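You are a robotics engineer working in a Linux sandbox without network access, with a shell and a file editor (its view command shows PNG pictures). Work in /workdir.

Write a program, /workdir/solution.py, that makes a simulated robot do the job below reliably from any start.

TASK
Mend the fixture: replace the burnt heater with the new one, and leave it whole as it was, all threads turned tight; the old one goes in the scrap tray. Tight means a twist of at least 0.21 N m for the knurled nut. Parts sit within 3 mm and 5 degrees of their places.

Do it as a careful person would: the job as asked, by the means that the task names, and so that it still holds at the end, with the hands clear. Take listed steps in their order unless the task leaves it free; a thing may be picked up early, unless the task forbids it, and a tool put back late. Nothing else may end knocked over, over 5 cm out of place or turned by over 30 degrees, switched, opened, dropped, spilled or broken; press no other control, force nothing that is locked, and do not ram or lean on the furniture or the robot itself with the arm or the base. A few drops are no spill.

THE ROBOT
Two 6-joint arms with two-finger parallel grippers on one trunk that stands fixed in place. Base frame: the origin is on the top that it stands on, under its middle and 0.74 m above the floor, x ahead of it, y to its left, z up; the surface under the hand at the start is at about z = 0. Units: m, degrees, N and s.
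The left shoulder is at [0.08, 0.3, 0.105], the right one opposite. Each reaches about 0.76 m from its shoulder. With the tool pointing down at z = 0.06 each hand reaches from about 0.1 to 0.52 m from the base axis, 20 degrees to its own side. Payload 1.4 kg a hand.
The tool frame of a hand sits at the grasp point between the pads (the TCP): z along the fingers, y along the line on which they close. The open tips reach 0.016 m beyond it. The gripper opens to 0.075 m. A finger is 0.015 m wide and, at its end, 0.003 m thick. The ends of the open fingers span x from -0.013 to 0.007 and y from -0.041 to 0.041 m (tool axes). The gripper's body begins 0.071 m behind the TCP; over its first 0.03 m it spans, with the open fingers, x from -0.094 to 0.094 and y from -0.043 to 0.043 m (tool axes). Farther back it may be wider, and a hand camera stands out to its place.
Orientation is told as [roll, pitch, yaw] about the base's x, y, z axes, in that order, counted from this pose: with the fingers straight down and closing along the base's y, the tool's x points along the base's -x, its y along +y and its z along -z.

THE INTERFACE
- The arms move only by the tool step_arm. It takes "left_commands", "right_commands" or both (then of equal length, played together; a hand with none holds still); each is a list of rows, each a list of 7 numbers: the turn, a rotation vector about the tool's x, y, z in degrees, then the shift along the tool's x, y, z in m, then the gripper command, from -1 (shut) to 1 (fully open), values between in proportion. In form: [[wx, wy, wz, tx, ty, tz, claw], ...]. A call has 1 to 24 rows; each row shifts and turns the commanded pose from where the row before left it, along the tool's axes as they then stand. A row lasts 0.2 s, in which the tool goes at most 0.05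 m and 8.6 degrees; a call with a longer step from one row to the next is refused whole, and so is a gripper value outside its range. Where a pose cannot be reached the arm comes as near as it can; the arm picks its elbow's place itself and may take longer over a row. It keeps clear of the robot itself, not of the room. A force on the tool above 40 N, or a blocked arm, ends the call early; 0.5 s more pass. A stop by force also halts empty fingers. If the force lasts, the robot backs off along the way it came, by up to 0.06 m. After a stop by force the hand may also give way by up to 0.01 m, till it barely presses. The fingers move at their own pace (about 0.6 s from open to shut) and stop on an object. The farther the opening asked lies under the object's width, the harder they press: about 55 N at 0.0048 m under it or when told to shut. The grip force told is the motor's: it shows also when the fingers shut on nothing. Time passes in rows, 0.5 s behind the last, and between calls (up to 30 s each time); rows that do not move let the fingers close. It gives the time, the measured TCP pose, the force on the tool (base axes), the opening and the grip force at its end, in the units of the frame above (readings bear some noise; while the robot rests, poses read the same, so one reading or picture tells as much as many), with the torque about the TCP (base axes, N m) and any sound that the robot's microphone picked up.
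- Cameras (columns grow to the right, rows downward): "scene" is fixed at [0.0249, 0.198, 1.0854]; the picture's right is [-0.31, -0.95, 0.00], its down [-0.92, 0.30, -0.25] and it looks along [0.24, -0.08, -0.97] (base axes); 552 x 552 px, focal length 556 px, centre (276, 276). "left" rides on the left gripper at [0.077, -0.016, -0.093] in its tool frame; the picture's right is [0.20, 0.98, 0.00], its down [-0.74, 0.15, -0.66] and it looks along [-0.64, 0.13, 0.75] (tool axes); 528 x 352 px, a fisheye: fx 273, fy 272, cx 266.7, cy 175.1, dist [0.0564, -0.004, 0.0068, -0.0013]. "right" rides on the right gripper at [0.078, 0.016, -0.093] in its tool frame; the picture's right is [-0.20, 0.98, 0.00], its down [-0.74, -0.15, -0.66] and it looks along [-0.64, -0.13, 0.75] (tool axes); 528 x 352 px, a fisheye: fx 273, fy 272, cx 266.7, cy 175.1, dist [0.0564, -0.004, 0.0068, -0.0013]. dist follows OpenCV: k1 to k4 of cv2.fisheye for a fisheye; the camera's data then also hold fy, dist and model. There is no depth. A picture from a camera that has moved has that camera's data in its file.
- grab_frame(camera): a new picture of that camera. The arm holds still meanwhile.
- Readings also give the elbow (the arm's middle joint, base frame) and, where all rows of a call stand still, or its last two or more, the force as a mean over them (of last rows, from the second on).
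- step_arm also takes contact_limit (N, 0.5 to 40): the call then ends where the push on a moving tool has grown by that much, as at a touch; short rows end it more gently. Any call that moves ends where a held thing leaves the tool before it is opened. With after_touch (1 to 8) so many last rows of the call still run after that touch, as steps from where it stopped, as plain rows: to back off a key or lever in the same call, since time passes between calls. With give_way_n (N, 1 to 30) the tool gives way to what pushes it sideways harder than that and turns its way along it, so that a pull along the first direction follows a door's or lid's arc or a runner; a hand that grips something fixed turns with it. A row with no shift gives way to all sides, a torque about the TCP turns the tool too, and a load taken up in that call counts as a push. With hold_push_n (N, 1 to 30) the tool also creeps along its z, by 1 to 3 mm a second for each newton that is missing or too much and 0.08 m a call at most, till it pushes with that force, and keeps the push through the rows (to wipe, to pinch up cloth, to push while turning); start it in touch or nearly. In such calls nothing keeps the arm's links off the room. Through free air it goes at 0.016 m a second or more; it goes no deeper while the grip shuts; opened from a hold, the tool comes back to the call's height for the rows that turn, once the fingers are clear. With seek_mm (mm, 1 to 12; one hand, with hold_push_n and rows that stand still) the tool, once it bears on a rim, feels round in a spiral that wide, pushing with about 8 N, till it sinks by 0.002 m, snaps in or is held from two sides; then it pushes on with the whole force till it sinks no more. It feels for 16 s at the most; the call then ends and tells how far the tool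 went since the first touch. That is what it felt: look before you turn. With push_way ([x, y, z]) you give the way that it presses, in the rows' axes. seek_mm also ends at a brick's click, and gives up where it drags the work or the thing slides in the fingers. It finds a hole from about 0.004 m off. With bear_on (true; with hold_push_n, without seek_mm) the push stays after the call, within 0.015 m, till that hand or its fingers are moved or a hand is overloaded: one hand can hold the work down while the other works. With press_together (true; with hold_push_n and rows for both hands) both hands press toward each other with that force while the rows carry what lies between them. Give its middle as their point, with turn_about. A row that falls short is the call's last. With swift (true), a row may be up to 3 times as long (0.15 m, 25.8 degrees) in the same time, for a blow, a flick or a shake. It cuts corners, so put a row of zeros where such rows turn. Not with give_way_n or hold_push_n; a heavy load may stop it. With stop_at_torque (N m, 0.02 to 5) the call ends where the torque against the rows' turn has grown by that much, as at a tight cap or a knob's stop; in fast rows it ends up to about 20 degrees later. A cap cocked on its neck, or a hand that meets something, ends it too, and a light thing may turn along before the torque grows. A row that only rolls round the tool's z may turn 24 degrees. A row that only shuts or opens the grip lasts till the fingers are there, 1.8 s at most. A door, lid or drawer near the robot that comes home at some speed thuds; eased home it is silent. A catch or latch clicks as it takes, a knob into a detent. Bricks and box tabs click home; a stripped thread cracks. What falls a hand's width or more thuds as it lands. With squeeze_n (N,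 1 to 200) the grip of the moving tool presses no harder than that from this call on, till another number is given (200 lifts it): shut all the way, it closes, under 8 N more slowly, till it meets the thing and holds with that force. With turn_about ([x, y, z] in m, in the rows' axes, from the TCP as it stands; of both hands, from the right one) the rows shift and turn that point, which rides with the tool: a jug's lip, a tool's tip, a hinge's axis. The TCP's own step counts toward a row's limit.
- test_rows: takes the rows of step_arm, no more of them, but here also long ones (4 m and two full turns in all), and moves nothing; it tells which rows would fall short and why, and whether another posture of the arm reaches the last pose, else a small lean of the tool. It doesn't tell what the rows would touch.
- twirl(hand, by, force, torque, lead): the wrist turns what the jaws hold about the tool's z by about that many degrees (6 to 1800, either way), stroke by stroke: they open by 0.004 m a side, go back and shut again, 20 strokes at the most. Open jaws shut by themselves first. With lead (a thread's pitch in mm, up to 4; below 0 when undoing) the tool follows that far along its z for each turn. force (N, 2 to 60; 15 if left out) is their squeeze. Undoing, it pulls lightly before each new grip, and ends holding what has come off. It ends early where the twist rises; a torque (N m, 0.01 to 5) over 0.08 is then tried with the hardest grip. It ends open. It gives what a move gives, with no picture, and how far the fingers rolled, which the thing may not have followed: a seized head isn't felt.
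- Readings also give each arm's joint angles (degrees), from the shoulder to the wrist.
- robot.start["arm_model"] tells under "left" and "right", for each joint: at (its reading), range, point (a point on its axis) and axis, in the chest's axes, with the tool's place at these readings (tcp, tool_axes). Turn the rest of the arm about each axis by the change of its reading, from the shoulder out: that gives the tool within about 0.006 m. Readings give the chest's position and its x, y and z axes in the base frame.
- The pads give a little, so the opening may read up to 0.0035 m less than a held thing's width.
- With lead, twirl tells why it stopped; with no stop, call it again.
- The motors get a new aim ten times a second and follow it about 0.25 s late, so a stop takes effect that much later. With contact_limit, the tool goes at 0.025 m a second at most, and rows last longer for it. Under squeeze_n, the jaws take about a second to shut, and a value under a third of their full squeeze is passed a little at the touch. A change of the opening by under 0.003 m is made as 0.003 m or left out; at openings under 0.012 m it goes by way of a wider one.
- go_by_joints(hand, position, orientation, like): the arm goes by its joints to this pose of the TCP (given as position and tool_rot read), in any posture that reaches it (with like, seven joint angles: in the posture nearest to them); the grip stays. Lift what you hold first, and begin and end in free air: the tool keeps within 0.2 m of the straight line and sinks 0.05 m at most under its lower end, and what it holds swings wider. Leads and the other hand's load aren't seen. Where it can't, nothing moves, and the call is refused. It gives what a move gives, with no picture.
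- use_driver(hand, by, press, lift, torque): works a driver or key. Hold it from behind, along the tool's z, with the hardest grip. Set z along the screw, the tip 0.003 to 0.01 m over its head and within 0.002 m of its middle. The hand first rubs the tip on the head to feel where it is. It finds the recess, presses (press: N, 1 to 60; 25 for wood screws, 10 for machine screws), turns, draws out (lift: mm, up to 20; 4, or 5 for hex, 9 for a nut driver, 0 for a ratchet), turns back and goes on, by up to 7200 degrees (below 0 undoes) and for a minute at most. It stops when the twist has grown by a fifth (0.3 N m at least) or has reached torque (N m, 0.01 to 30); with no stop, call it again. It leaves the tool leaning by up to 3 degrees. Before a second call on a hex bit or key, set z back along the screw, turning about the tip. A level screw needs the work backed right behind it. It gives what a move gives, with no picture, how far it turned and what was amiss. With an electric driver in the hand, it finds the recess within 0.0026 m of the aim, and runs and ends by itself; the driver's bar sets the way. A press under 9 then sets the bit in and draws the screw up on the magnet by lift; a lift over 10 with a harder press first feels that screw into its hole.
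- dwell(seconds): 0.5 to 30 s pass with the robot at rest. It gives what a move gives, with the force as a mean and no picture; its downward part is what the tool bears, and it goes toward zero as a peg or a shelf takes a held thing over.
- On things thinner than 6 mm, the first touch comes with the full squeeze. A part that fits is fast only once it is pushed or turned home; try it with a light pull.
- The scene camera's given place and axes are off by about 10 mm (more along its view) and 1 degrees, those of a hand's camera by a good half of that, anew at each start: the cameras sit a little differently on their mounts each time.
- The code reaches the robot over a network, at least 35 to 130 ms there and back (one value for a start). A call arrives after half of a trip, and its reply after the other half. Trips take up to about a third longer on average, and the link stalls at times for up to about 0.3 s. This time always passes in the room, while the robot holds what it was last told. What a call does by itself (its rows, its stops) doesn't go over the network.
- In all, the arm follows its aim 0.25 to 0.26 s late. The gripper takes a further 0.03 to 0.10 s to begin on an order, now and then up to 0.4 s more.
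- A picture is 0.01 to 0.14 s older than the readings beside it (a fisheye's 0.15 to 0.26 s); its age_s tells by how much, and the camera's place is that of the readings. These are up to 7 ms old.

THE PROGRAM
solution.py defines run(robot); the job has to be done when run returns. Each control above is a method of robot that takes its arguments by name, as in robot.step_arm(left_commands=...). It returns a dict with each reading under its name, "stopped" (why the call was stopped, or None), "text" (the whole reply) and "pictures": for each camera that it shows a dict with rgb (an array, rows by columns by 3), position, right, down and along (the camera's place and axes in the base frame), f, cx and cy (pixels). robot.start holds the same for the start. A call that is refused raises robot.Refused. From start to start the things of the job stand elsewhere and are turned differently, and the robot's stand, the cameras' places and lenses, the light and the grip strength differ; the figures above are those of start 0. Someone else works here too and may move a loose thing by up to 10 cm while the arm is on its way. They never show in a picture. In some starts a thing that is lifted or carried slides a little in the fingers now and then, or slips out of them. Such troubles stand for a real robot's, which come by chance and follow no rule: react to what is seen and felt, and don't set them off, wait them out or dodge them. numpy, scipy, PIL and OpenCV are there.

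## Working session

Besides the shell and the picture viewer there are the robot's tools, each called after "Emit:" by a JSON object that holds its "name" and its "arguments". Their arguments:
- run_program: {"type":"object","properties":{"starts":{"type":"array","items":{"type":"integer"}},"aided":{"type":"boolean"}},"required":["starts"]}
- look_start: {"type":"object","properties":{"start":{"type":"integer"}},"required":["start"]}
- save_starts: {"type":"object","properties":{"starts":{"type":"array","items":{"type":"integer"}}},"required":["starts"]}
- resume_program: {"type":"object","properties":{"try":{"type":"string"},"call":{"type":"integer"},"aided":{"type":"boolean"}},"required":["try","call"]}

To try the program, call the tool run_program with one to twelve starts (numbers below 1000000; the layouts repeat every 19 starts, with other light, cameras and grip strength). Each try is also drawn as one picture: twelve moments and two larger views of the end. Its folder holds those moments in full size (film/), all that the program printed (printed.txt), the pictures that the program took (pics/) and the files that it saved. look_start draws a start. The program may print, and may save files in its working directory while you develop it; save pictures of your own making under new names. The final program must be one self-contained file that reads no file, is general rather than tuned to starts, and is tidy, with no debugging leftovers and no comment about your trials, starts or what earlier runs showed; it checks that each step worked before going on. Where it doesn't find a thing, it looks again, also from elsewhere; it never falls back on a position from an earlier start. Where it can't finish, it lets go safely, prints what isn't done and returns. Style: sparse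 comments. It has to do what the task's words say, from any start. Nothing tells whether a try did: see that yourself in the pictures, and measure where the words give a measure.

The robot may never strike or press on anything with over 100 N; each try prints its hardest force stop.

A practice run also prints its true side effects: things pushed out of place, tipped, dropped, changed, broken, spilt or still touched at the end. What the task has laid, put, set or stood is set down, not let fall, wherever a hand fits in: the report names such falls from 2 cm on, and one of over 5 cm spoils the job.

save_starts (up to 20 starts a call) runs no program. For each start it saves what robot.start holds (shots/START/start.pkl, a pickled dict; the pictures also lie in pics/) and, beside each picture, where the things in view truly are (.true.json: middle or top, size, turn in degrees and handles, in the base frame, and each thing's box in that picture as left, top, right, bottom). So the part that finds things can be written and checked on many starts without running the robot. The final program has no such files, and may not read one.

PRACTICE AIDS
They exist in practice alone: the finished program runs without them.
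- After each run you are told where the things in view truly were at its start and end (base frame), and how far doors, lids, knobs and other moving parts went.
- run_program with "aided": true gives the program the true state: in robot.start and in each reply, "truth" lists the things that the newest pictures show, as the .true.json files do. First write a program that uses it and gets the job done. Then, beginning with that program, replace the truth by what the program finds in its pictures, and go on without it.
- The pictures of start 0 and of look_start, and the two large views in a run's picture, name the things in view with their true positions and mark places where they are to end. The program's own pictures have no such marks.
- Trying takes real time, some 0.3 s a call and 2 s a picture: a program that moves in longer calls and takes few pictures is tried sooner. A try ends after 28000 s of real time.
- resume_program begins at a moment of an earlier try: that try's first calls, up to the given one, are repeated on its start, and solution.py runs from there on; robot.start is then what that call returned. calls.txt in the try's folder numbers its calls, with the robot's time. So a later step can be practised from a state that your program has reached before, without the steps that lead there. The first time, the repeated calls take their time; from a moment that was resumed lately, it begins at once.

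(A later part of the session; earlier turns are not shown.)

```bash
cd /workdir && cat src/geo.py src/arm.py src/parts.py
```

```text
import itertools

import cv2
import numpy as np
from scipy.spatial import ConvexHull
from scipy.spatial.transform import Rotation

MM = 0.001
DEG = np.pi / 180
UP = np.array([0.0, 0.0, 1.0])
FLIP = np.diag([-1.0, 1.0, -1.0, 1.0])
norm = np.linalg.norm


class Mishap(Exception):
    """A step went wrong and may be tried again."""


class Trouble(Exception):
    """The job can't go on."""


# Geometry


def turn(vector):
    return cv2.Rodrigues(np.asarray(vector, float))[0]


def turn_of(matrix):
    return Rotation.from_matrix(matrix[:3, :3]).as_rotvec()


def pose(place=(0, 0, 0), axes=None, yaw=0.0):
    T = np.eye(4)
    T[:3, :3] = turn(UP * yaw) if axes is None else Rotation.from_matrix(axes).as_matrix()
    T[:3, 3] = place
    return T


def inv(T):
    back = np.eye(4)
    back[:3, :3] = T[:3, :3].T
    back[:3, 3] = -T[:3, :3].T @ T[:3, 3]
    return back


def apply(T, points):
    return np.asarray(points, float) @ T[:3, :3].T + T[:3, 3]


def nudge(change):
    T = np.eye(4)
    T[:3, :3] = turn(change[3:])
    T[:3, 3] = change[:3]
    return T


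def nudge_of(T):
    return np.r_[T[:3, 3], turn_of(T)]


def rigid_sway(lever):
    """How a point moves with a nudge about an origin that lies lever away."""
    return np.block([[np.eye(3), np.cross(np.eye(3), lever).T], [np.zeros((3, 3)), np.eye(3)]])


def raised(T, height):
    return pose(UP * height) @ T


def at_height(T, z):
    return raised(T, z - T[2, 3])


def yaw_of(T):
    return np.arctan2(-T[0, 1], T[1, 1])


def wrap(angle, period=2 * np.pi):
    return (angle + period / 2) % period - period / 2


def spread(shift, tilt):
    return np.diag(np.r_[np.ones(3) * shift * MM, np.ones(3) * tilt * DEG] ** 2)


def lattice(*axes):
    return np.stack(np.meshgrid(*axes, indexing="ij"), -1).reshape(-1, len(axes))


class Shape:
    """Edge points, with the faces that meet there, and the convex solids that can hide them."""

    def __init__(self, edges=(), solids=()):
        self.edges = np.array(edges, float).reshape(-1, 13)
        self.points, self.steps, self.face_a, self.face_b = np.split(self.edges[:, :12], 4, 1)
        self.rounded = self.edges[:, 12] > 0
        self.solids = list(solids)

    def __add__(self, other):
        return Shape(np.r_[self.edges, other.edges], self.solids + other.solids)

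    def moved(self, T):
        R = T[:3, :3].T
        edges = np.c_[apply(T, self.points), self.steps @ R, self.face_a @ R, self.face_b @ R, self.rounded]
        return Shape(edges, [(normals @ R, offsets + normals @ R @ T[:3, 3]) for normals, offsets in self.solids])

    def bulk(self, grow=0.0):
        return Shape([], [(normals, offsets + grow) for normals, offsets in self.solids])

    def depth(self, view, rays):
        """How far along each ray from the camera the shape begins; view is its pose in the camera's frame."""
        origin, local = inv(view)[:3, 3], rays @ view[:3, :3]
        nearest = np.full(len(rays), np.inf)
        for normals, offsets in self.solids:
            along = normals @ local.T
            t = (offsets - 0.2 * MM - normals @ origin)[:, None] / np.where(np.abs(along) < 1e-12, 1e-12, along)
            enter = np.where(along < 0, t, 0).max(0)
            leave = np.where(along >= 0, t, np.inf).min(0)
            nearest = np.minimum(nearest, np.where(enter < leave, enter, np.inf))
        return nearest

    def showing(self, picture, view, screen):
        """Indices of the edge points that show; screen holds what else may hide them, in the camera's frame."""
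        sight = inv(view)[:3, 3] - self.points
        a, b = (sight * self.face_a).sum(1) > 0, (sight * self.face_b).sum(1) > 0
        points = apply(view, self.points)
        index = np.flatnonzero(np.where(self.rounded, a != b, a | b) & (points[:, 2] > 0.01) & picture.inside(picture.project(points)))
        index = index[self.depth(view, points[index]) > 1]
        return index[screen.depth(np.eye(4), points[index]) > 1]


def line(a, b, face_a, face_b, rounded=False):
    a, b = np.array(a) * MM, np.array(b) * MM
    n = max(1, round(norm(b - a) / (1.5 * MM)))
    return [np.r_[a + (b - a) * (i + 0.5) / n, (b - a) / n, face_a, face_b, rounded] for i in range(n)]


def prism(corners, low, high, edges="tbs"):
    """An upright prism in mm; edges names those to look for: top, bottom, sides."""
    corners = np.asarray(corners, float)
    sides = np.roll(corners, -1, 0) - corners
    out = np.c_[sides[:, 1], -sides[:, 0], np.zeros(len(sides))] / norm(sides, axis=1)[:, None]
    rows = []
    for i, (a, b) in enumerate(zip(corners, corners + sides)):
        if "t" in edges:
            rows += line([*a, high], [*b, high], UP, out[i])
        if "b" in edges:
            rows += line([*a, low], [*b, low], -UP, out[i])
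        if "s" in edges:
            rows += line([*a, low], [*a, high], out[i - 1], out[i], len(corners) > 4)
    return Shape(rows, [(np.r_[out, [UP, -UP]], np.r_[(out[:, :2] * corners).sum(1), high, -low] * MM)])


def oblong(length, width, x=0, y=0):
    return np.array([[-1, -1], [1, -1], [1, 1], [-1, 1]]) * [length / 2, width / 2] + [x, y]


def circle(diameter, x=0):
    sides = 24 if diameter > 15 else 12
    angles = np.arange(sides) * 2 * np.pi / sides
    return np.c_[np.cos(angles), np.sin(angles)] * diameter / (1 + np.cos(np.pi / sides)) + [x, 0]


def mark(corners, z):
    """An outline on a top face."""
    return Shape([row for a, b in zip(corners, np.roll(corners, -1, 0)) for row in line([*a, z], [*b, z], UP, UP)])


def hull(corners):
    planes = np.unique(ConvexHull(np.array(corners) * MM).equations.round(7), axis=0)
    return Shape([], [(planes[:, :3], -planes[:, 3])])


# Pictures


def colours(rgb):
    """Masks of the colours that matter, judged against the green of the table."""
    light = np.log(cv2.GaussianBlur(rgb, (0, 0), 0.6) + 8)
    red, blue, level = light[..., 0] - light[..., 1], light[..., 2] - light[..., 1], light.mean(2)
    green = (red < -0.1) & (blue < -0.03) & (level > 3.2)
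    r, b, usual = (np.median(x[green]) if green.mean() > 0.02 else other for x, other in ((red, -0.28), (blue, -0.24), (level, 4.5)))
    table = (red < 0.4 * r) & (blue < 0.3 * b) & (level > usual - 1.1)
    return {
        "table": table,
        "bare": cv2.erode(cv2.medianBlur(table.astype(np.uint8), 5), np.ones((3, 3), np.uint8)) > 0,
        "blue": (blue > b + 0.35) & (red < -0.15),
        "red": red > 0.55,
        "copper": (red > 0.04) & (red < 0.9) & (level > usual - 0.9),
        "dark": ~table & (level < usual - 0.15),
        "grey": ~table & (red < 0.4) & (blue < 0.25),
    }


class Picture:
    def __init__(self, data):
        self.rgb = data["rgb"]
        self.pose = pose(data["position"], np.c_[data["right"], data["down"], data["along"]])
        self.focal = np.array([data["f"], data.get("fy", data["f"])])
        self.centre = np.array([data["cx"], data["cy"]]) - 0.5
        self.dist = data["dist"] if data.get("model") == "fisheye" else None
        self.size = np.array(self.rgb.shape[1::-1])
        self.soft = cv2.GaussianBlur(self.rgb.astype(np.float32), (0, 0), 0.5)
        self.slope = [cv2.Scharr(self.soft, -1, *d) / 32 for d in ((1, 0), (0, 1))]
        self.level = cv2.GaussianBlur(self.soft.mean(2), (0, 0), 2) + 30
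        self.fields, self.colours = {}, colours(self.soft)

    def bend(self, angle):
        a, k = angle * angle, self.dist
        return angle * (1 + a * (k[0] + a * (k[1] + a * (k[2] + a * k[3]))))

    def project(self, points):
        xy, z = points[..., :2], points[..., 2:]
        if self.dist is None:
            return xy / np.maximum(z, 1e-3) * self.focal + self.centre
        r = np.hypot(xy[..., :1], xy[..., 1:]) + 1e-12
        return xy / r * self.bend(np.minimum(np.arctan2(r, z), 1.6)) * self.focal + self.centre

    def inside(self, pixels, margin=3):
        return ((pixels > margin) & (pixels < self.size - 1 - margin)).all(-1)

    def nearest(self, pixels):
        at = np.clip(np.rint(pixels), 0, self.size - 1).astype(int)
        return at[..., 1], at[..., 0]

    def shows(self, colour, points):
        pixels = self.project(points)
        return self.colours[colour][self.nearest(pixels)] & self.inside(pixels, 0)

    def sample(self, image, pixels):
        p = pixels.astype(np.float32)
        return cv2.remap(image, p[..., 0], p[..., 1], cv2.INTER_LINEAR, borderMode=cv2.BORDER_REPLICATE)

    def outline(self, points, steps):
        """Pixels, normals and weights of edge points given in the camera's frame."""
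        pixels = self.project(points)
        way = self.project(points + steps) - pixels
        length = np.hypot(way[..., 0], way[..., 1]) + 1e-9
        return pixels, way[..., ::-1] * [1, -1] / length[..., None], np.minimum(length, 4) / 4

    def field(self, reach):
        """Edge strength for eight directions, smeared over some pixels."""
        if reach not in self.fields:
            gx, gy = self.slope
            xx, xy, yy = (cv2.GaussianBlur((a * b).sum(2), (0, 0), 0.8) for a, b in ((gx, gx), (gx, gy), (gy, gy)))
            angle = 0.5 * np.arctan2(2 * xy, xx - yy)
            contrast = np.maximum(np.hypot(xx - yy, 2 * xy) ** 0.5 - 1.5, 0) / self.level
            strength = contrast**2 / (contrast**2 + 0.08**2)
            disc = cv2.getStructuringElement(cv2.MORPH_ELLIPSE, (reach // 2 * 2 + 1,) * 2)
            layers = [cv2.dilate(strength * np.cos(angle - k * np.pi / 8) ** 16, disc) for k in range(8)]
            layers = np.array([cv2.GaussianBlur(layer, (0, 0), reach / 2.5) for layer in layers])
            self.fields[reach] = layers - 0.6 * layers.mean(0)
        return self.fields[reach]

    def support(self, points, steps, reach):
        """How well each of many sets of edge points lies on edges."""
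        pixels, normals, _ = self.outline(points, steps)
        way = np.rint(np.arctan2(normals[..., 1], normals[..., 0]) * 8 / np.pi).astype(int) % 8
        return np.where(self.inside(pixels), self.field(reach)[(way, *self.nearest(pixels))], 0.1).mean(-1)

    def edges_near(self, pixels, normals, reach):
        """Offsets and strengths (0 to 1) of the best few edges across each point."""
        spots = pixels[:, None] + np.arange(-reach - 1, reach + 2)[:, None] * normals[:, None]
        gx, gy = (self.sample(g, spots) for g in self.slope)
        nx, ny = normals[:, 0, None, None], normals[:, 1, None, None]
        across = norm(gx * nx + gy * ny, axis=2)
        along = norm(gx * ny - gy * nx, axis=2)
        a, b, c = across[:, :-2], across[:, 1:-1], across[:, 2:]
        contrast = (np.maximum(across - 1.5 * along - 1, 0) / self.sample(self.level, spots))[:, 1:-1]
        strength = np.where((b >= a) & (b > c) & self.inside(spots[:, 1:-1], 1), contrast**2 / (contrast**2 + 0.07**2), 0)
        offsets = np.arange(-reach, reach + 1) + np.clip((a - c) / np.minimum(2 * (a + c - 2 * b), -1e-6), -0.5, 0.5)
        best = np.argsort(-strength, 1)[:, :5]
        return np.take_along_axis(offsets, best, 1), np.take_along_axis(strength, best, 1)


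class Fit:
    """A shape's edges fitted to one or more pictures, each given as (picture, shape, screen).

    guess is the expected pose in the camera's frame, slack its covariance as a nudge;
    found is the share that shows of the edges which fix the shape along its x, or along its y if that is less.
    """

    def __init__(self, sights, guess, slack, view, reaches):
        self.view, self.found, self.length, self.info = view, 0.0, 0.0, np.zeros((6, 6))
        prior = np.linalg.inv(slack)
        for reach in reaches:
            parts = [part for part in (self.measure(*sight, reach) for sight in sights) if part]
            if not parts:
                return
            J, offsets, strength, weight = map(np.concatenate, zip(*parts))
            off = nudge_of(inv(guess) @ self.view)
            change = np.zeros(6)
            for width in np.geomspace(reach / 2, max(0.6, reach / 6), 6):
                match = strength * np.exp(-0.5 * ((offsets - (J @ change)[:, None]) / width) ** 2)
                share = match / (match.sum(1, keepdims=True) + 0.15) * weight[:, None] / (3 * width**2)
                info = J.T @ (J * share.sum(1)[:, None])
                change = np.linalg.solve(info + prior, J.T @ (share * offsets).sum(1) - prior @ off)
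            self.view = self.view @ nudge(change)
        found = (strength * np.exp(-0.5 * (offsets - (J @ change)[:, None]) ** 2)).max(1)
        bearing = weight[:, None] * (J[:, :2] ** 2 / (J[:, :3] ** 2).sum(1, keepdims=True) + 0.02)
        self.length, self.found, self.info = weight.sum(), min(found @ bearing / bearing.sum(0)), info

    def measure(self, picture, shape, screen, reach):
        index = shape.showing(picture, self.view, screen)
        if len(index) < 8:
            return None
        axes, local = self.view[:3, :3].T, shape.points[index]
        points = apply(self.view, local)
        pixels, normals, weight = picture.outline(points, shape.steps[index] @ axes)
        pull = np.stack([((picture.project(points + 1e-5 * axis) - pixels) * normals).sum(1) for axis in axes], 1) / 1e-5
        return np.c_[pull, np.cross(local, pull)], *picture.edges_near(pixels, normals, reach), weight


def match(sights, guess, slack):
    """The best fit among poses drawn from the slack, narrowing down in rounds."""
    random = np.random.default_rng(0)
    sets = []
    for picture, shape, screen in sights:
        index = shape.showing(picture, guess, screen)
        if len(index) >= 8:
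            index = random.permutation(index)[: 160 // len(sights)]
            sets.append((picture, shape.points[index], shape.steps[index]))
    fits = [Fit(sights, guess, slack, guess, (4, 3, 2))]
    if not sets:
        return fits[0]
    root = np.linalg.cholesky(slack)
    picture, points, _ = sets[0]
    moved = [picture.project(apply(guess @ nudge(change), points)) - picture.project(apply(guess, points)) for change in root.T]
    stray = np.sqrt(np.square(moved).sum(0).mean())
    draws = random.normal(size=(int(np.clip(6 * stray**2, 200, 4000)), 6)) * 1.2
    for reach in (r for r in (9, 5, 3) if r < 2 * stray):
        changes = draws @ root.T
        axes = (guess[:3, :3] @ Rotation.from_rotvec(changes[:, 3:]).as_matrix()).transpose(0, 2, 1)
        places = apply(guess, changes[:, None, :3])
        score = np.mean([p.support(points @ axes + places, steps @ axes, reach) for p, points, steps in sets], 0)
        best = draws[np.argsort(0.002 * (draws**2).sum(1) - score)[:12]]
        fits.append(Fit(sights, guess, slack, guess @ nudge(root @ best[0]), (reach, 3, 2)))
        draws = np.r_[best, np.repeat(best, 50, 0) + random.normal(size=(600, 6)) * min(0.6, 0.6 * reach / stray)]
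    return max(fits, key=lambda fit: fit.found * fit.length**0.5)
# Arms

TRAVEL = 0.16
WIDEST = 0.075
LIMIT_MARGIN = 1.7 * DEG
FRICTION = np.array([0.3, 0.2, 0.92, 0.68, 0.7, 0.52]) * DEG
SAG = np.array([0, -0.17, -0.15, 0, 0, 0]) * DEG
BACKLASH = np.array([0.18, 0.05, 0.04, 0.1, 0.13, 0.09]) * DEG
< truncated lines 350-372 >
...d for the errors of its readings."""

    def __init__(self, robot, side):
        start = robot.start
        model = start["arm_model"][side]
        chest = pose(start["chest position"], np.transpose(start["chest axes"]))
        self.robot, self.name = robot, side
        self.used = [i for i, axis in enumerate(model["axis"]) if norm(axis) > 0.5]
        self.zero = np.array(model["at"])[self.used] * DEG
        self.low, self.high = np.array(model["range"])[self.used].T * DEG + [[LIMIT_MARGIN], [-LIMIT_MARGIN]]
        self.pivots = apply(chest, model["point"])[self.used]
        axes = np.array(model["axis"])[self.used] @ chest[:3, :3].T
        self.axes = axes / norm(axes, axis=1)[:, None]
        self.rest = chest @ pose(model["tcp"], np.transpose(model["tool_axes"]))
        self.base = self.pivots[0, :2]
        self.offset, self.drift, self.stand, self.wrist = np.zeros(6), np.zeros(6), np.eye(4), np.eye(4)
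        self.q, self.moved = self.zero, np.zeros(6)
        self.motor = self.aim = self.q
        self.opening, self.gap, self.twist = WIDEST, start[side + "_finger_gap"], 0.0
        self.mount = self.told_mount = inv(self.rest) @ Picture(start["pictures"][side]).pose
        self.load, self.ready, self.out = None, False, False
        self.inward = -np.sign(self.base[1])

    def chain(self, q):
        """The tool's pose, and each joint's pivot and axis."""
        T, pivots, axes = np.eye(4), [], []
        for pivot, axis, angle in zip(self.pivots, self.axes, q - self.zero):
            pivots.append(T[:3, :3] @ pivot + T[:3, 3])
            axes.append(T[:3, :3] @ axis)
            R = turn(axis * angle)
            T[:3, 3] += T[:3, :3] @ (pivot - R @ pivot)
            T[:3, :3] = T[:3, :3] @ R
        return T @ self.rest, np.array(pivots), np.array(axes)

    def invert(self, goal, q, low=-np.inf, high=np.inf):
        """Joint angles for a pose of the chain; at a joint's limit the tool leans."""
        weight = np.array([1, 1, 1, 0.01, 0.01, 0.01])
        for _ in range(40):
            T, pivots, axes = self.chain(q)
            miss = weight * np.r_[goal[:3, 3] - T[:3, 3], turn_of(goal @ inv(T))]
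            J = (weight * np.c_[np.cross(axes, T[:3, 3] - pivots), axes]).T
            step, free = np.zeros(6), np.ones(6, bool)
            for _ in range(3):
                A = J[:, free]
                step[free] = np.linalg.solve(A.T @ A + 1e-7 * np.eye(free.sum()), A.T @ (miss - J[:, ~free] @ step[~free]))
                step *= min(1, 0.3 / max(np.abs(step).max(), 1e-9))
                allowed = np.clip(q + step, low, high) - q
                blocked = np.abs(allowed - step) > 1e-9
                step, free = allowed, free & ~blocked
                if not blocked.any() or not free.any():
                    break
            q = q + step
            if np.abs(step).max() < 1e-5:
                break
        return q

    def solve(self, goal, q):
        """Joint readings for a true pose."""
        error = self.offset + self.drift
        return self.invert(inv(self.stand) @ goal @ inv(self.wrist), q + error, self.low + error, self.high + error) - error

    def tool(self, q=None):
        return self.stand @ self.chain((self.q if q is None else q) + self.offset + self.drift)[0] @ self.wrist

    def lean(self, goal):
        """By what angle the tool would miss an upright pose."""
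        bearing, distance, z, roll = self.polar(goal)
        q = self.zero
        for share in (0.5, 1):
            q = self.solve(self.upright(bearing * share, distance, z, roll * share), q)
        shift, spin = np.split(nudge_of(inv(goal) @ self.tool(q)), 2)
        return norm(spin) + norm(shift) / 0.05

    def camera(self):
        return self.tool() @ self.mount

    def sway(self, point):
        """How a point that rides on the camera moves with each unknown."""
        T, pivots, axes = self.chain(self.q + self.offset + self.drift)
        axes = axes @ self.stand[:3, :3].T
        joints = np.c_[np.cross(axes, point - apply(self.stand, pivots)), axes].T
        return np.c_[joints, joints, rigid_sway(point - [*self.base, 0]), np.r_[(self.stand @ T)[:3, :3], np.zeros((3, 3))]]

    def correct(self, change):
        offset, drift, stand, wrist = np.split(change, [6, 12, 18])
        foot = pose([*self.base, 0])
        self.offset, self.drift = self.offset + offset, self.drift + drift
        self.stand, self.wrist = foot @ nudge(stand) @ inv(foot) @ self.stand, self.wrist @ pose(wrist)

    def polar(self, T):
        """Bearing and distance from the arm's base, height, and the tool's yaw from that bearing."""
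        x, y = T[:2, 3] - self.base
        bearing = np.arctan2(y, x)
        return np.array([bearing, np.hypot(x, y), T[2, 3], wrap(yaw_of(T) - bearing)])

    def upright(self, bearing, distance, z, roll):
        return pose([*(self.base + distance * np.array([np.cos(bearing), np.sin(bearing)])), z], yaw=bearing + roll) @ FLIP

    def note(self, told, seed):
        """Takes in a reading of the tool's pose; each link trails its motor by the backlash."""
        self.motor = self.invert(told, seed)
        q = np.clip(self.q, self.motor - BACKLASH, self.motor + BACKLASH)
        self.moved, self.q = self.moved + np.abs(q - self.q), q

    def band(self, q):
        """How far each joint's aim has to lead its motor before that moves."""
        return FRICTION + np.eye(6)[1] * 2.9 * DEG * self.polar(self.chain(q)[0])[1]

    def send(self, aims, hold=2, swift=False):
        """Plays joint aims as rows."""
        rows, last, claw = [], self.chain(self.aim)[0], 2 * self.opening / WIDEST - 1
        for aim in aims:
            T = self.chain(aim)[0]
            shift, spin = np.split(nudge_of(inv(last) @ T), 2)
            n = int(max(norm(spin) / ((20 if swift else 8.3) * DEG), norm(shift) / 0.048)) + 1
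            rows += [np.r_[spin / n / DEG, shift / n @ turn(spin * i / n), claw] for i in range(n)]
            last, self.aim = T, aim
        rows += [np.r_[np.zeros(6), claw]] * hold
        for chunk in np.array_split(np.array(rows), (len(rows) + 23) // 24):
            reply = self.robot.step_arm(**{self.name + "_commands": chunk.tolist()}, swift=swift)
            axes = Rotation.from_euler("xyz", reply[self.name + "_tool_rot"], degrees=True).as_matrix()
            self.note(pose(reply[self.name + "_position"], axes) @ FLIP, np.array(reply[self.name + "_joint angles"])[self.used] * DEG)
            self.gap, self.twist = reply[self.name + "_finger_gap"], reply[self.name + "_torque"][2]
            if reply["stopped"] or "out of reach" in reply["text"]:
                self.aim = self.motor
                raise Mishap(reply["stopped"] or "out of reach")

    def follow(self, path, free=True, gentle=False, **options):
        """Follows joint angles. In free air, where the motors come to rest tells where their aim is."""
        before, anchor, aim, way, aims = self.motor, self.q, self.aim, np.zeros(6), []
        for q in path:
            moves = np.abs(q - anchor) > 0.06 * DEG
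            now = np.where(moves, np.sign(q - anchor), way)
            self.q, way = np.where(now != way, anchor, self.q), now
            lead = way * (self.band(q) + BACKLASH) + SAG
            if gentle and not aims:
                aims.append(np.where(moves, anchor + lead, aim))
            aim, anchor = np.where(moves, q + lead, aim), np.where(moves, q, anchor)
            aims.append(aim)
        self.send(aims, **options)
        if free:
            band, lag = self.band(self.q), self.aim - self.motor - SAG
            slid = (way != 0) & (np.abs(self.motor - before) > 0.08 * DEG)
            self.aim = self.motor + SAG + np.where(slid, 0.3 * lag + 0.7 * way * band, np.clip(lag, -1.2 * band, 1.2 * band))

    def trace(self, goals):
        path = [self.q]
        for goal in goals:
            path.append(self.solve(goal, path[-1]))
        return path[1:]

    def move(self, goal, step=0.025, **options):
        """Goes in a straight line, slowing at the end."""
        start = self.tool()
        change = nudge_of(inv(start) @ goal)
        n = int(max(norm(change[:3]) / step, norm(change[3:]) / (7.5 * DEG))) + 1
        shares = [*np.arange(1, n) / n, 1 - 0.3 / n, 1]
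        self.follow(self.trace(start @ nudge(change * s) for s in shares), gentle=step < 0.015, **options)

    def swing(self, goal):
        """Goes round the base to an upright pose."""
        start, end = self.polar(self.tool()), self.polar(goal)
        change = end - start
        n = int(max(norm(goal[:3, 3] - self.tool()[:3, 3]) / 0.035, abs(change[0] + change[3]) / (7.8 * DEG), abs(change[3]) / (12 * DEG))) + 1
        shares = [*np.arange(1, n) / n, 1 - 0.3 / n, 1]
        self.follow(self.trace(self.upright(*(start + change * s)) for s in shares))

    def roll(self, place, roll, rise=0.0, **options):
        """Turns the upright tool about the plumb line through a place."""
        start = self.polar(place)
        start[3] = self.polar(self.tool())[3]
        change = np.array([0, 0, rise, roll - start[3]])
        n = int(abs(change[3]) / (15 * DEG)) + 1
        shares = [0.3 / n, *np.arange(1, n) / n, 1 - 0.3 / n, 1]
        self.follow(self.trace(self.upright(*(start + change * s)) for s in shares), swift=True, **options)

    def settle(self, goal, tolerance=0.3 * MM, weight=(1, 1, 0.5, 0.03, 0.03, 0.03)):
        """Trims the pose with those joints whose jerks cost the least."""
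        goal = self.tool(self.solve(goal, self.q))
        for _ in range(4):
            T = self.tool()
            miss = np.r_[goal[:3, 3] - T[:3, 3], turn_of(goal @ inv(T))] * weight
            J = self.sway(T[:3, 3])[:, :6] * np.array(weight)[:, None]
            jerks = (JERK * norm(J, axis=0)) ** 2
            best, least = None, miss @ miss - (0.1 * MM) ** 2
            for subset in SUBSETS:
                change = np.zeros(6)
                change[subset] = np.linalg.lstsq(J[:, subset], miss, rcond=None)[0]
                change = np.clip(self.q + change, np.minimum(self.low, self.q), np.maximum(self.high, self.q)) - self.q
                cost = norm(miss - J @ change) ** 2 + 0.5 * jerks[subset].sum()
                if cost < least:
                    best, least = change, cost
            if best is None or norm(miss) < tolerance:
                break
            self.follow([self.q + best], gentle=True)

    def relax(self):
        self.send([self.motor + SAG])

    def grip(self, opening):
        self.opening = min(opening, WIDEST)
        self.send([], hold=1)

    def holds(self, part):
        return abs(self.gap - part.size[1]) < 0.004

    def grab(self):
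        picture = Picture(self.robot.grab_frame(camera=self.name)["pictures"][self.name])
        self.note(picture.pose @ inv(self.told_mount), self.motor)
        return picture

    def find_mount(self):
        """Finds where the camera really sits from how it sees the fingers."""
        sights = []
        for opening in (0.015, 0.03, 0.055, WIDEST):
            self.grip(opening)
            sights.append((self.grab(), self.gap))
        mount = self.told_mount
        for slack in (spread(7, 0.6), spread(1.5, 0.6)):
            shapes = [(picture, Shape(fingers(gap, mount[1, 3]).edges), Shape()) for picture, gap in sights]
            fit = match(shapes, pose(inv(mount)[:3, 3], self.told_mount[:3, :3].T), slack)
            mount = inv(fit.view)
        if fit.found > 0.6:
            self.mount = mount
        return fit.found > 0.6
# The things, in mm, each with its origin under its middle; x runs along the bar

POSTS, PINS = (-80, 80), (-49, 49)
TRAY_FLOOR = 4 * MM


def hexagon(diameter, x):
    angles = np.arange(6) * np.pi / 3 + np.pi / 6
    return np.c_[np.cos(angles), np.sin(angles)] * diameter / 2 + [x, 0]


def rounded(length, width, radius):
    angles = np.arange(4)[:, None] * np.pi / 2 + np.linspace(np.pi, 1.5 * np.pi, 4)
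    middles = oblong(length - 2 * radius, width - 2 * radius)[:, None]
    return (middles + radius * np.stack([np.cos(angles), np.sin(angles)], -1)).reshape(-1, 2)


class Thing:
    """period is the turn after which it looks the same; grasp and entry are heights over its foot:
    that of the TCP, and that by which it must rise to be clear of its seat."""

    def __init__(self, name, shape, size, colour, period=180, seat=(0, 0, 0), grasp=0, entry=0):
        self.name, self.shape, self.colour = name, shape, colour
        self.size, self.period = np.array(size) * MM, period * DEG
        self.seat, self.grasp, self.entry = pose(np.array(seat) * MM), grasp * MM, entry * MM
        self.face = lattice(np.linspace(-0.32, 0.32, 5), [-0.25, 0, 0.25], [1]) * self.size
        self.core = shape.points - (shape.points - UP * self.size / 2) * 4 * MM / self.size
        self.sits, self.pose, self.hold = self.seat, None, None

    def rise(self):
        return self.sits[2, 3] - self.seat[2, 3]

    def in_place(self):
        shift, spin = np.split(nudge_of(inv(self.seat) @ self.sits), 2)
        return norm(shift) < 3.5 * MM and norm(spin if self.period else spin[:2]) < 4.5 * DEG

    def correct(self, change):
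        self.pose = self.pose @ pose([*change[:2], 0], yaw=change[2])


def make_fixture():
    shape = prism(oblong(209.3, 109.1), 0, 11.6, "t") + prism(oblong(60, 60), 11.6, 25.9) + mark(oblong(36.9, 36.9), 25.9)
    for post, pin, clamp in zip(POSTS, PINS, (-112.8, 112.8)):
        shape += prism(hexagon(13.9, post), 11.6, 67.5, "st") + prism(circle(7.7, post), 67.5, 95.7, "st")
        shape += prism(circle(12, pin), 11.6, 44.2, "st") + prism(circle(4.7, pin), 44.2, 57.5, "st")
        shape += prism(oblong(24.6, 20.3, clamp), 0, 15.4, "t") + prism(hexagon(11, clamp * 1.03), 15.4, 20, "t")
    fixture = Thing("fixture", shape, (250, 110, 109), "blue")
    fixture.face = lattice(np.linspace(-50, 50, 7), [-6, 6], [84.7]) * MM
    return fixture


def make_nut(post):
    shape = prism(circle(29.6), 14.3, 24) + prism(circle(16.3), 0, 14.3, "sb")
    return Thing("nut", shape, (29.6, 29.6, 24), "dark", 0, (post, 0, 85), 22, 10.7)


def make_bar():
    shape = sum((mark(circle(10.3, post), 11) for post in POSTS), prism(oblong(188, 26.1), 0, 11))
    return Thing("load bar", shape, (188, 26.1, 11), "blue", 180, (0, 0, 73.7), 18.5, 22)


def make_sink():
    shape = prism(oblong(111.6, 53.7), 0, 6.1) + prism(oblong(80, 53.7), 6.1, 27, "s")
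    shape += Shape([row for x in (-40, 40) for row in line([x, -26.8, 27], [x, 26.8, 27], UP, [np.sign(x), 0, 0])])
    shape = sum((mark(circle(6.8, pin), 6.1) for pin in PINS), shape)
    return Thing("heat sink", shape, (111.6, 53.7, 27), "grey", 180, (0, 0, 46), 25, 11.5)


def make_heater(name, colour):
    return Thing(name, prism(oblong(31.8, 31.8), 0, 28), (31.8, 31.8, 28), colour, 90, (0, 0, 18), 28, 8)


def make_tray():
    return Thing("tray", prism(rounded(130, 100, 10), 0, 28), (130, 100, 28), "red")
```

```bash
cd /workdir && cat src/cell.py
```

```text
# Seeing and going

TABLE = lattice(np.arange(0.02, 0.52, 0.004), np.arange(-0.72, 0.72, 0.004), [0])


class Cell:
    """The arms and cameras, and what they know of the things."""

    def __init__(self, robot):
        self.arms, self.scene = [Arm(robot, "left"), Arm(robot, "right")], Overview(robot)
        self.belief, self.room = Belief(), Room()
        self.fixture, self.tray = make_fixture(), make_tray()
        self.nuts, self.bar, self.sink = [make_nut(post) for post in POSTS], make_bar(), make_sink()
        self.old, self.new = make_heater("burnt heater", "dark"), make_heater("new heater", "copper")
        self.seated, self.standing = [self.old, self.sink, self.bar, *self.nuts], []
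        self.belief.reset(self.scene, SCENE_SPREAD)
        for arm in self.arms:
            self.belief.reset(arm, ARM_SPREAD)

    def other(self, arm):
        return self.arms[arm is self.arms[0]]

    def nearest(self, place):
        return min(self.arms, key=lambda arm: norm(arm.base - place[:2, 3]))

    def pose_of(self, part):
        return self.fixture.pose @ part.sits if part in self.seated else part.pose

    def shape_of(self, thing, without=None):
        parts = self.seated if thing is self.fixture else []
        return sum((part.shape.moved(part.sits) for part in parts if part is not without), thing.shape)

    def stand(self, thing, place, shift=4, angle=3):
        thing.pose = place
        self.belief.reset(thing, [shift * MM, shift * MM, angle * DEG])
        if thing not in self.standing:
            self.standing.append(thing)

    def screen(self, eye, thing):
        """What may hide a thing, in the camera's frame."""
        others = [other for other in self.standing if other not in (thing, self.tray)]
        bulk = sum((self.shape_of(other, thing).bulk().moved(other.pose) for other in others), Shape()).moved(inv(eye.camera()))
        if eye in self.arms:
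            bulk += fingers(eye.gap, eye.mount[1, 3]).bulk(MM).moved(inv(eye.mount))
            if eye.load not in (None, thing):
                bulk += eye.load.shape.bulk(2 * MM).moved(inv(eye.mount) @ eye.load.hold)
        return bulk

    def observe(self, eye, picture, thing):
        """Corrects the belief by a thing, if that shows about where it should."""
        guess, slack, _ = self.belief.expect(eye, thing)
        fit = match([(picture, self.shape_of(thing), self.screen(eye, thing))], guess, slack)
        if thing is self.fixture:
            seen = fit.found > 0.38 and fit.length > 60
        else:
            seen = fit.found > 0.34 and fit.length > 15 and picture.shows("bare", apply(fit.view, thing.core)).mean() < 0.07
        if seen:
            self.belief.update(eye, thing, fit)
        return seen

    def haunts(self, thing, radius):
        """Where to look: a thing that has moved stands near its last place, on table that was bare before."""
        if thing.pose is None:
            return TABLE
        spots = TABLE[norm(TABLE - thing.pose[:3, 3], axis=1) < radius]
        free = self.room.seen_bare(spots) | (norm(spots - thing.pose[:3, 3], axis=1) < thing.size[1])
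        for other in self.standing:
            if other not in (thing, self.tray):
                free &= (np.abs(apply(inv(other.pose), spots)) > other.size / 2 + 0.008)[:, :2].any(1)
        return spots[free]

    def discover(self, eye, picture, thing, radius):
        shape, screen = self.shape_of(thing), self.screen(eye, thing)
        like, place, fit = search(picture, eye.camera(), thing, shape, screen, self.haunts(thing, radius))
        if like < (0.38 if eye is self.scene else 0.44) or norm(place[:2, 3] - self.nearest(place).base) > 0.5:
            return False
        twist = 0 if thing.pose is None else yaw_of(thing.pose) - yaw_of(place)
        twist = pose(yaw=twist - wrap(twist, thing.period) if thing.period else twist)
        if thing is not self.fixture or thing.pose is None:
            self.stand(thing, place @ twist, 100, 20)
        guess, slack, _ = self.belief.expect(eye, thing)
        self.belief.update(eye, thing, Fit([(picture, shape, screen)], guess, slack, fit.view @ twist, (2, 2)))
        return True

    def look(self, arm):
        self.belief.age(arm)
        picture = arm.grab()
        if arm.load:
            self.check_hold(arm, picture)
        picture.anchored = self.fixture in self.standing and self.observe(arm, picture, self.fixture)
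        if picture.anchored or arm.ready:
            self.room.carve(picture, arm.camera())
        return picture

    def check_hold(self, arm, picture):
        """Measures how the load sits between the fingers, where it may slide and swivel."""
        part = arm.load
        if not arm.holds(part):
            raise Mishap(f"the {part.name} isn't held")
        sights = [(picture, part.shape, fingers(arm.gap, arm.mount[1, 3]).bulk(MM).moved(inv(arm.mount)))]
        guess, best = inv(arm.mount) @ part.hold, None
        pivot = rigid_sway(-UP * part.grasp)
        for shift, angle in ((1.5, 1.5), (6, 8)):
            slack = pivot @ np.diag(np.square([shift * MM, 0.3 * MM, shift * MM, 0.4 * DEG, angle * DEG, 0.4 * DEG])) @ pivot.T
            fit = match(sights, guess, slack)
            if best is None or fit.found > best.found + 0.08:
                best = fit
        if best.found > 0.3:
            part.hold = arm.mount @ best.view
        return best

    def check_seat(self, arm, part):
        """Measures how a part sits on the fixture, and tells whether it shows there."""
        picture = self.look(arm)
        sights = [(picture, part.shape, self.screen(arm, part))]
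        guess, best = inv(arm.camera()) @ self.pose_of(part), None
        for shift, rise, angle in ((1, 1, 0.7), (2, 5, 3)):
            tilt = angle if part.period else 0.3
            fit = match(sights, guess, np.diag(np.square([shift * MM, shift * MM, rise * MM, tilt * DEG, tilt * DEG, tilt * DEG])))
            if best is None or fit.found > best.found + 0.08:
                best = fit
        if best.found > 0.3:
            return inv(self.fixture.pose) @ arm.camera() @ best.view

    def sight(self, arm, thing):
        """Looks at a thing; a loose one that has been moved is looked for."""
        picture = self.look(arm)
        if thing in self.seated:
            if not picture.anchored:
                raise Mishap("the fixture doesn't show")
            return
        self.belief.doubt(thing, 2, 2)
        if not self.observe(arm, picture, thing):
            if not self.discover(arm, picture, thing, 0.13):
                self.hunt([thing], 0.16)
            raise Mishap(f"the {thing.name} wasn't where expected")

    def lookouts(self, last):
        """Pictures from one place after another, beginning over a thing's last place."""
        known = next((place for place in (last, self.fixture.pose) if place is not None), np.eye(4))
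        first = self.nearest(known)
        if last is not None:
            arm = next((arm for arm in self.arms if arm.out and arm.polar(last)[1] < 0.46), first)
            bearing, distance = arm.polar(last)[:2]
            for roll in (0, 90, -90):
                self.travel(arm, arm.upright(bearing, np.clip(distance, 0.19, 0.33), TRAVEL, roll * DEG))
                yield arm, self.look(arm)
        yield self.scene, self.scene.grab()
        for arm in (first, self.other(first)):
            for bearing, roll in ((0, 0), (0, -50), (50, 0), (50, 50)):
                self.travel(arm, arm.upright(bearing * DEG * arm.inward, 0.22, TRAVEL, roll * DEG * arm.inward))
                yield arm, self.look(arm)
                if roll == 0:
                    yield self.scene, self.scene.grab()

    def hunt(self, things, radius=None):
        for eye, picture in self.lookouts(things[0].pose):
            things = [thing for thing in things if not self.discover(eye, picture, thing, radius)]
            if not things:
                return
        raise Trouble("can't find the " + " or the ".join(thing.name for thing in things))

    def rise(self, arm):
        tool = arm.tool()
        if tool[2, 3] < TRAVEL - 0.012:
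            arm.move(pose([*tool[:2, 3], TRAVEL], yaw=yaw_of(tool)) @ FLIP)

    def withdraw(self, arm):
        if arm.out:
            self.rise(arm)
            arm.swing(arm.upright(0, 0.24, TRAVEL, 0))
            arm.out = False

    def travel(self, arm, goal):
        """Goes to stand high over a pose, with the other arm out of the way."""
        self.withdraw(self.other(arm))
        arm.out = True
        self.rise(arm)
        arm.swing(at_height(goal, TRAVEL))

    def sight_in(self, arm):
        """Finds the errors of an arm's camera and joints."""
        for roll in (40, -40, 0):
            self.travel(arm, arm.upright(10 * DEG * arm.inward, 0.23, TRAVEL, roll * DEG * arm.inward))
            if arm.find_mount():
                break
        else:
            raise Trouble(f"the {arm.name} camera doesn't see its fingers")
        views = 0
        for back, roll in ((0.04, 0), (0.03, 55), (0.03, -55), (0.1, 0), (0, 80), (0, -80)):
            bearing, distance = arm.polar(self.fixture.pose)[:2]
            self.travel(arm, arm.upright(bearing, np.clip(distance - back, 0.19, 0.33), TRAVEL, roll * DEG))
            picture = self.look(arm)
            views += picture.anchored or self.discover(arm, picture, self.fixture, 0.08)
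            if views == 3:
                break
        if views < 2:
            raise Trouble(f"the {arm.name} camera doesn't find the fixture")
        arm.ready = True

    def survey(self):
        picture = self.scene.grab()
        if not self.discover(self.scene, picture, self.fixture, 0.08):
            self.hunt([self.fixture], 0.08)
        missing = [thing for thing in (self.tray, self.new) if not self.discover(self.scene, picture, thing, 0.08)]
        self.sight_in(self.nearest(self.fixture.pose))
        self.room.carve(picture, self.scene.camera())
        if missing:
            self.hunt(missing, 0.08)

    def review(self):
        picture = self.scene.grab()
        self.observe(self.scene, picture, self.fixture)
        self.room.carve(picture, self.scene.camera())

    def chart(self, *ignored):
        things = [(thing, (self.shape_of(thing), thing.pose)) for thing in self.standing]
        self.room.chart([item for thing, item in things if thing not in ignored], [item for thing, item in things if thing in ignored])
```

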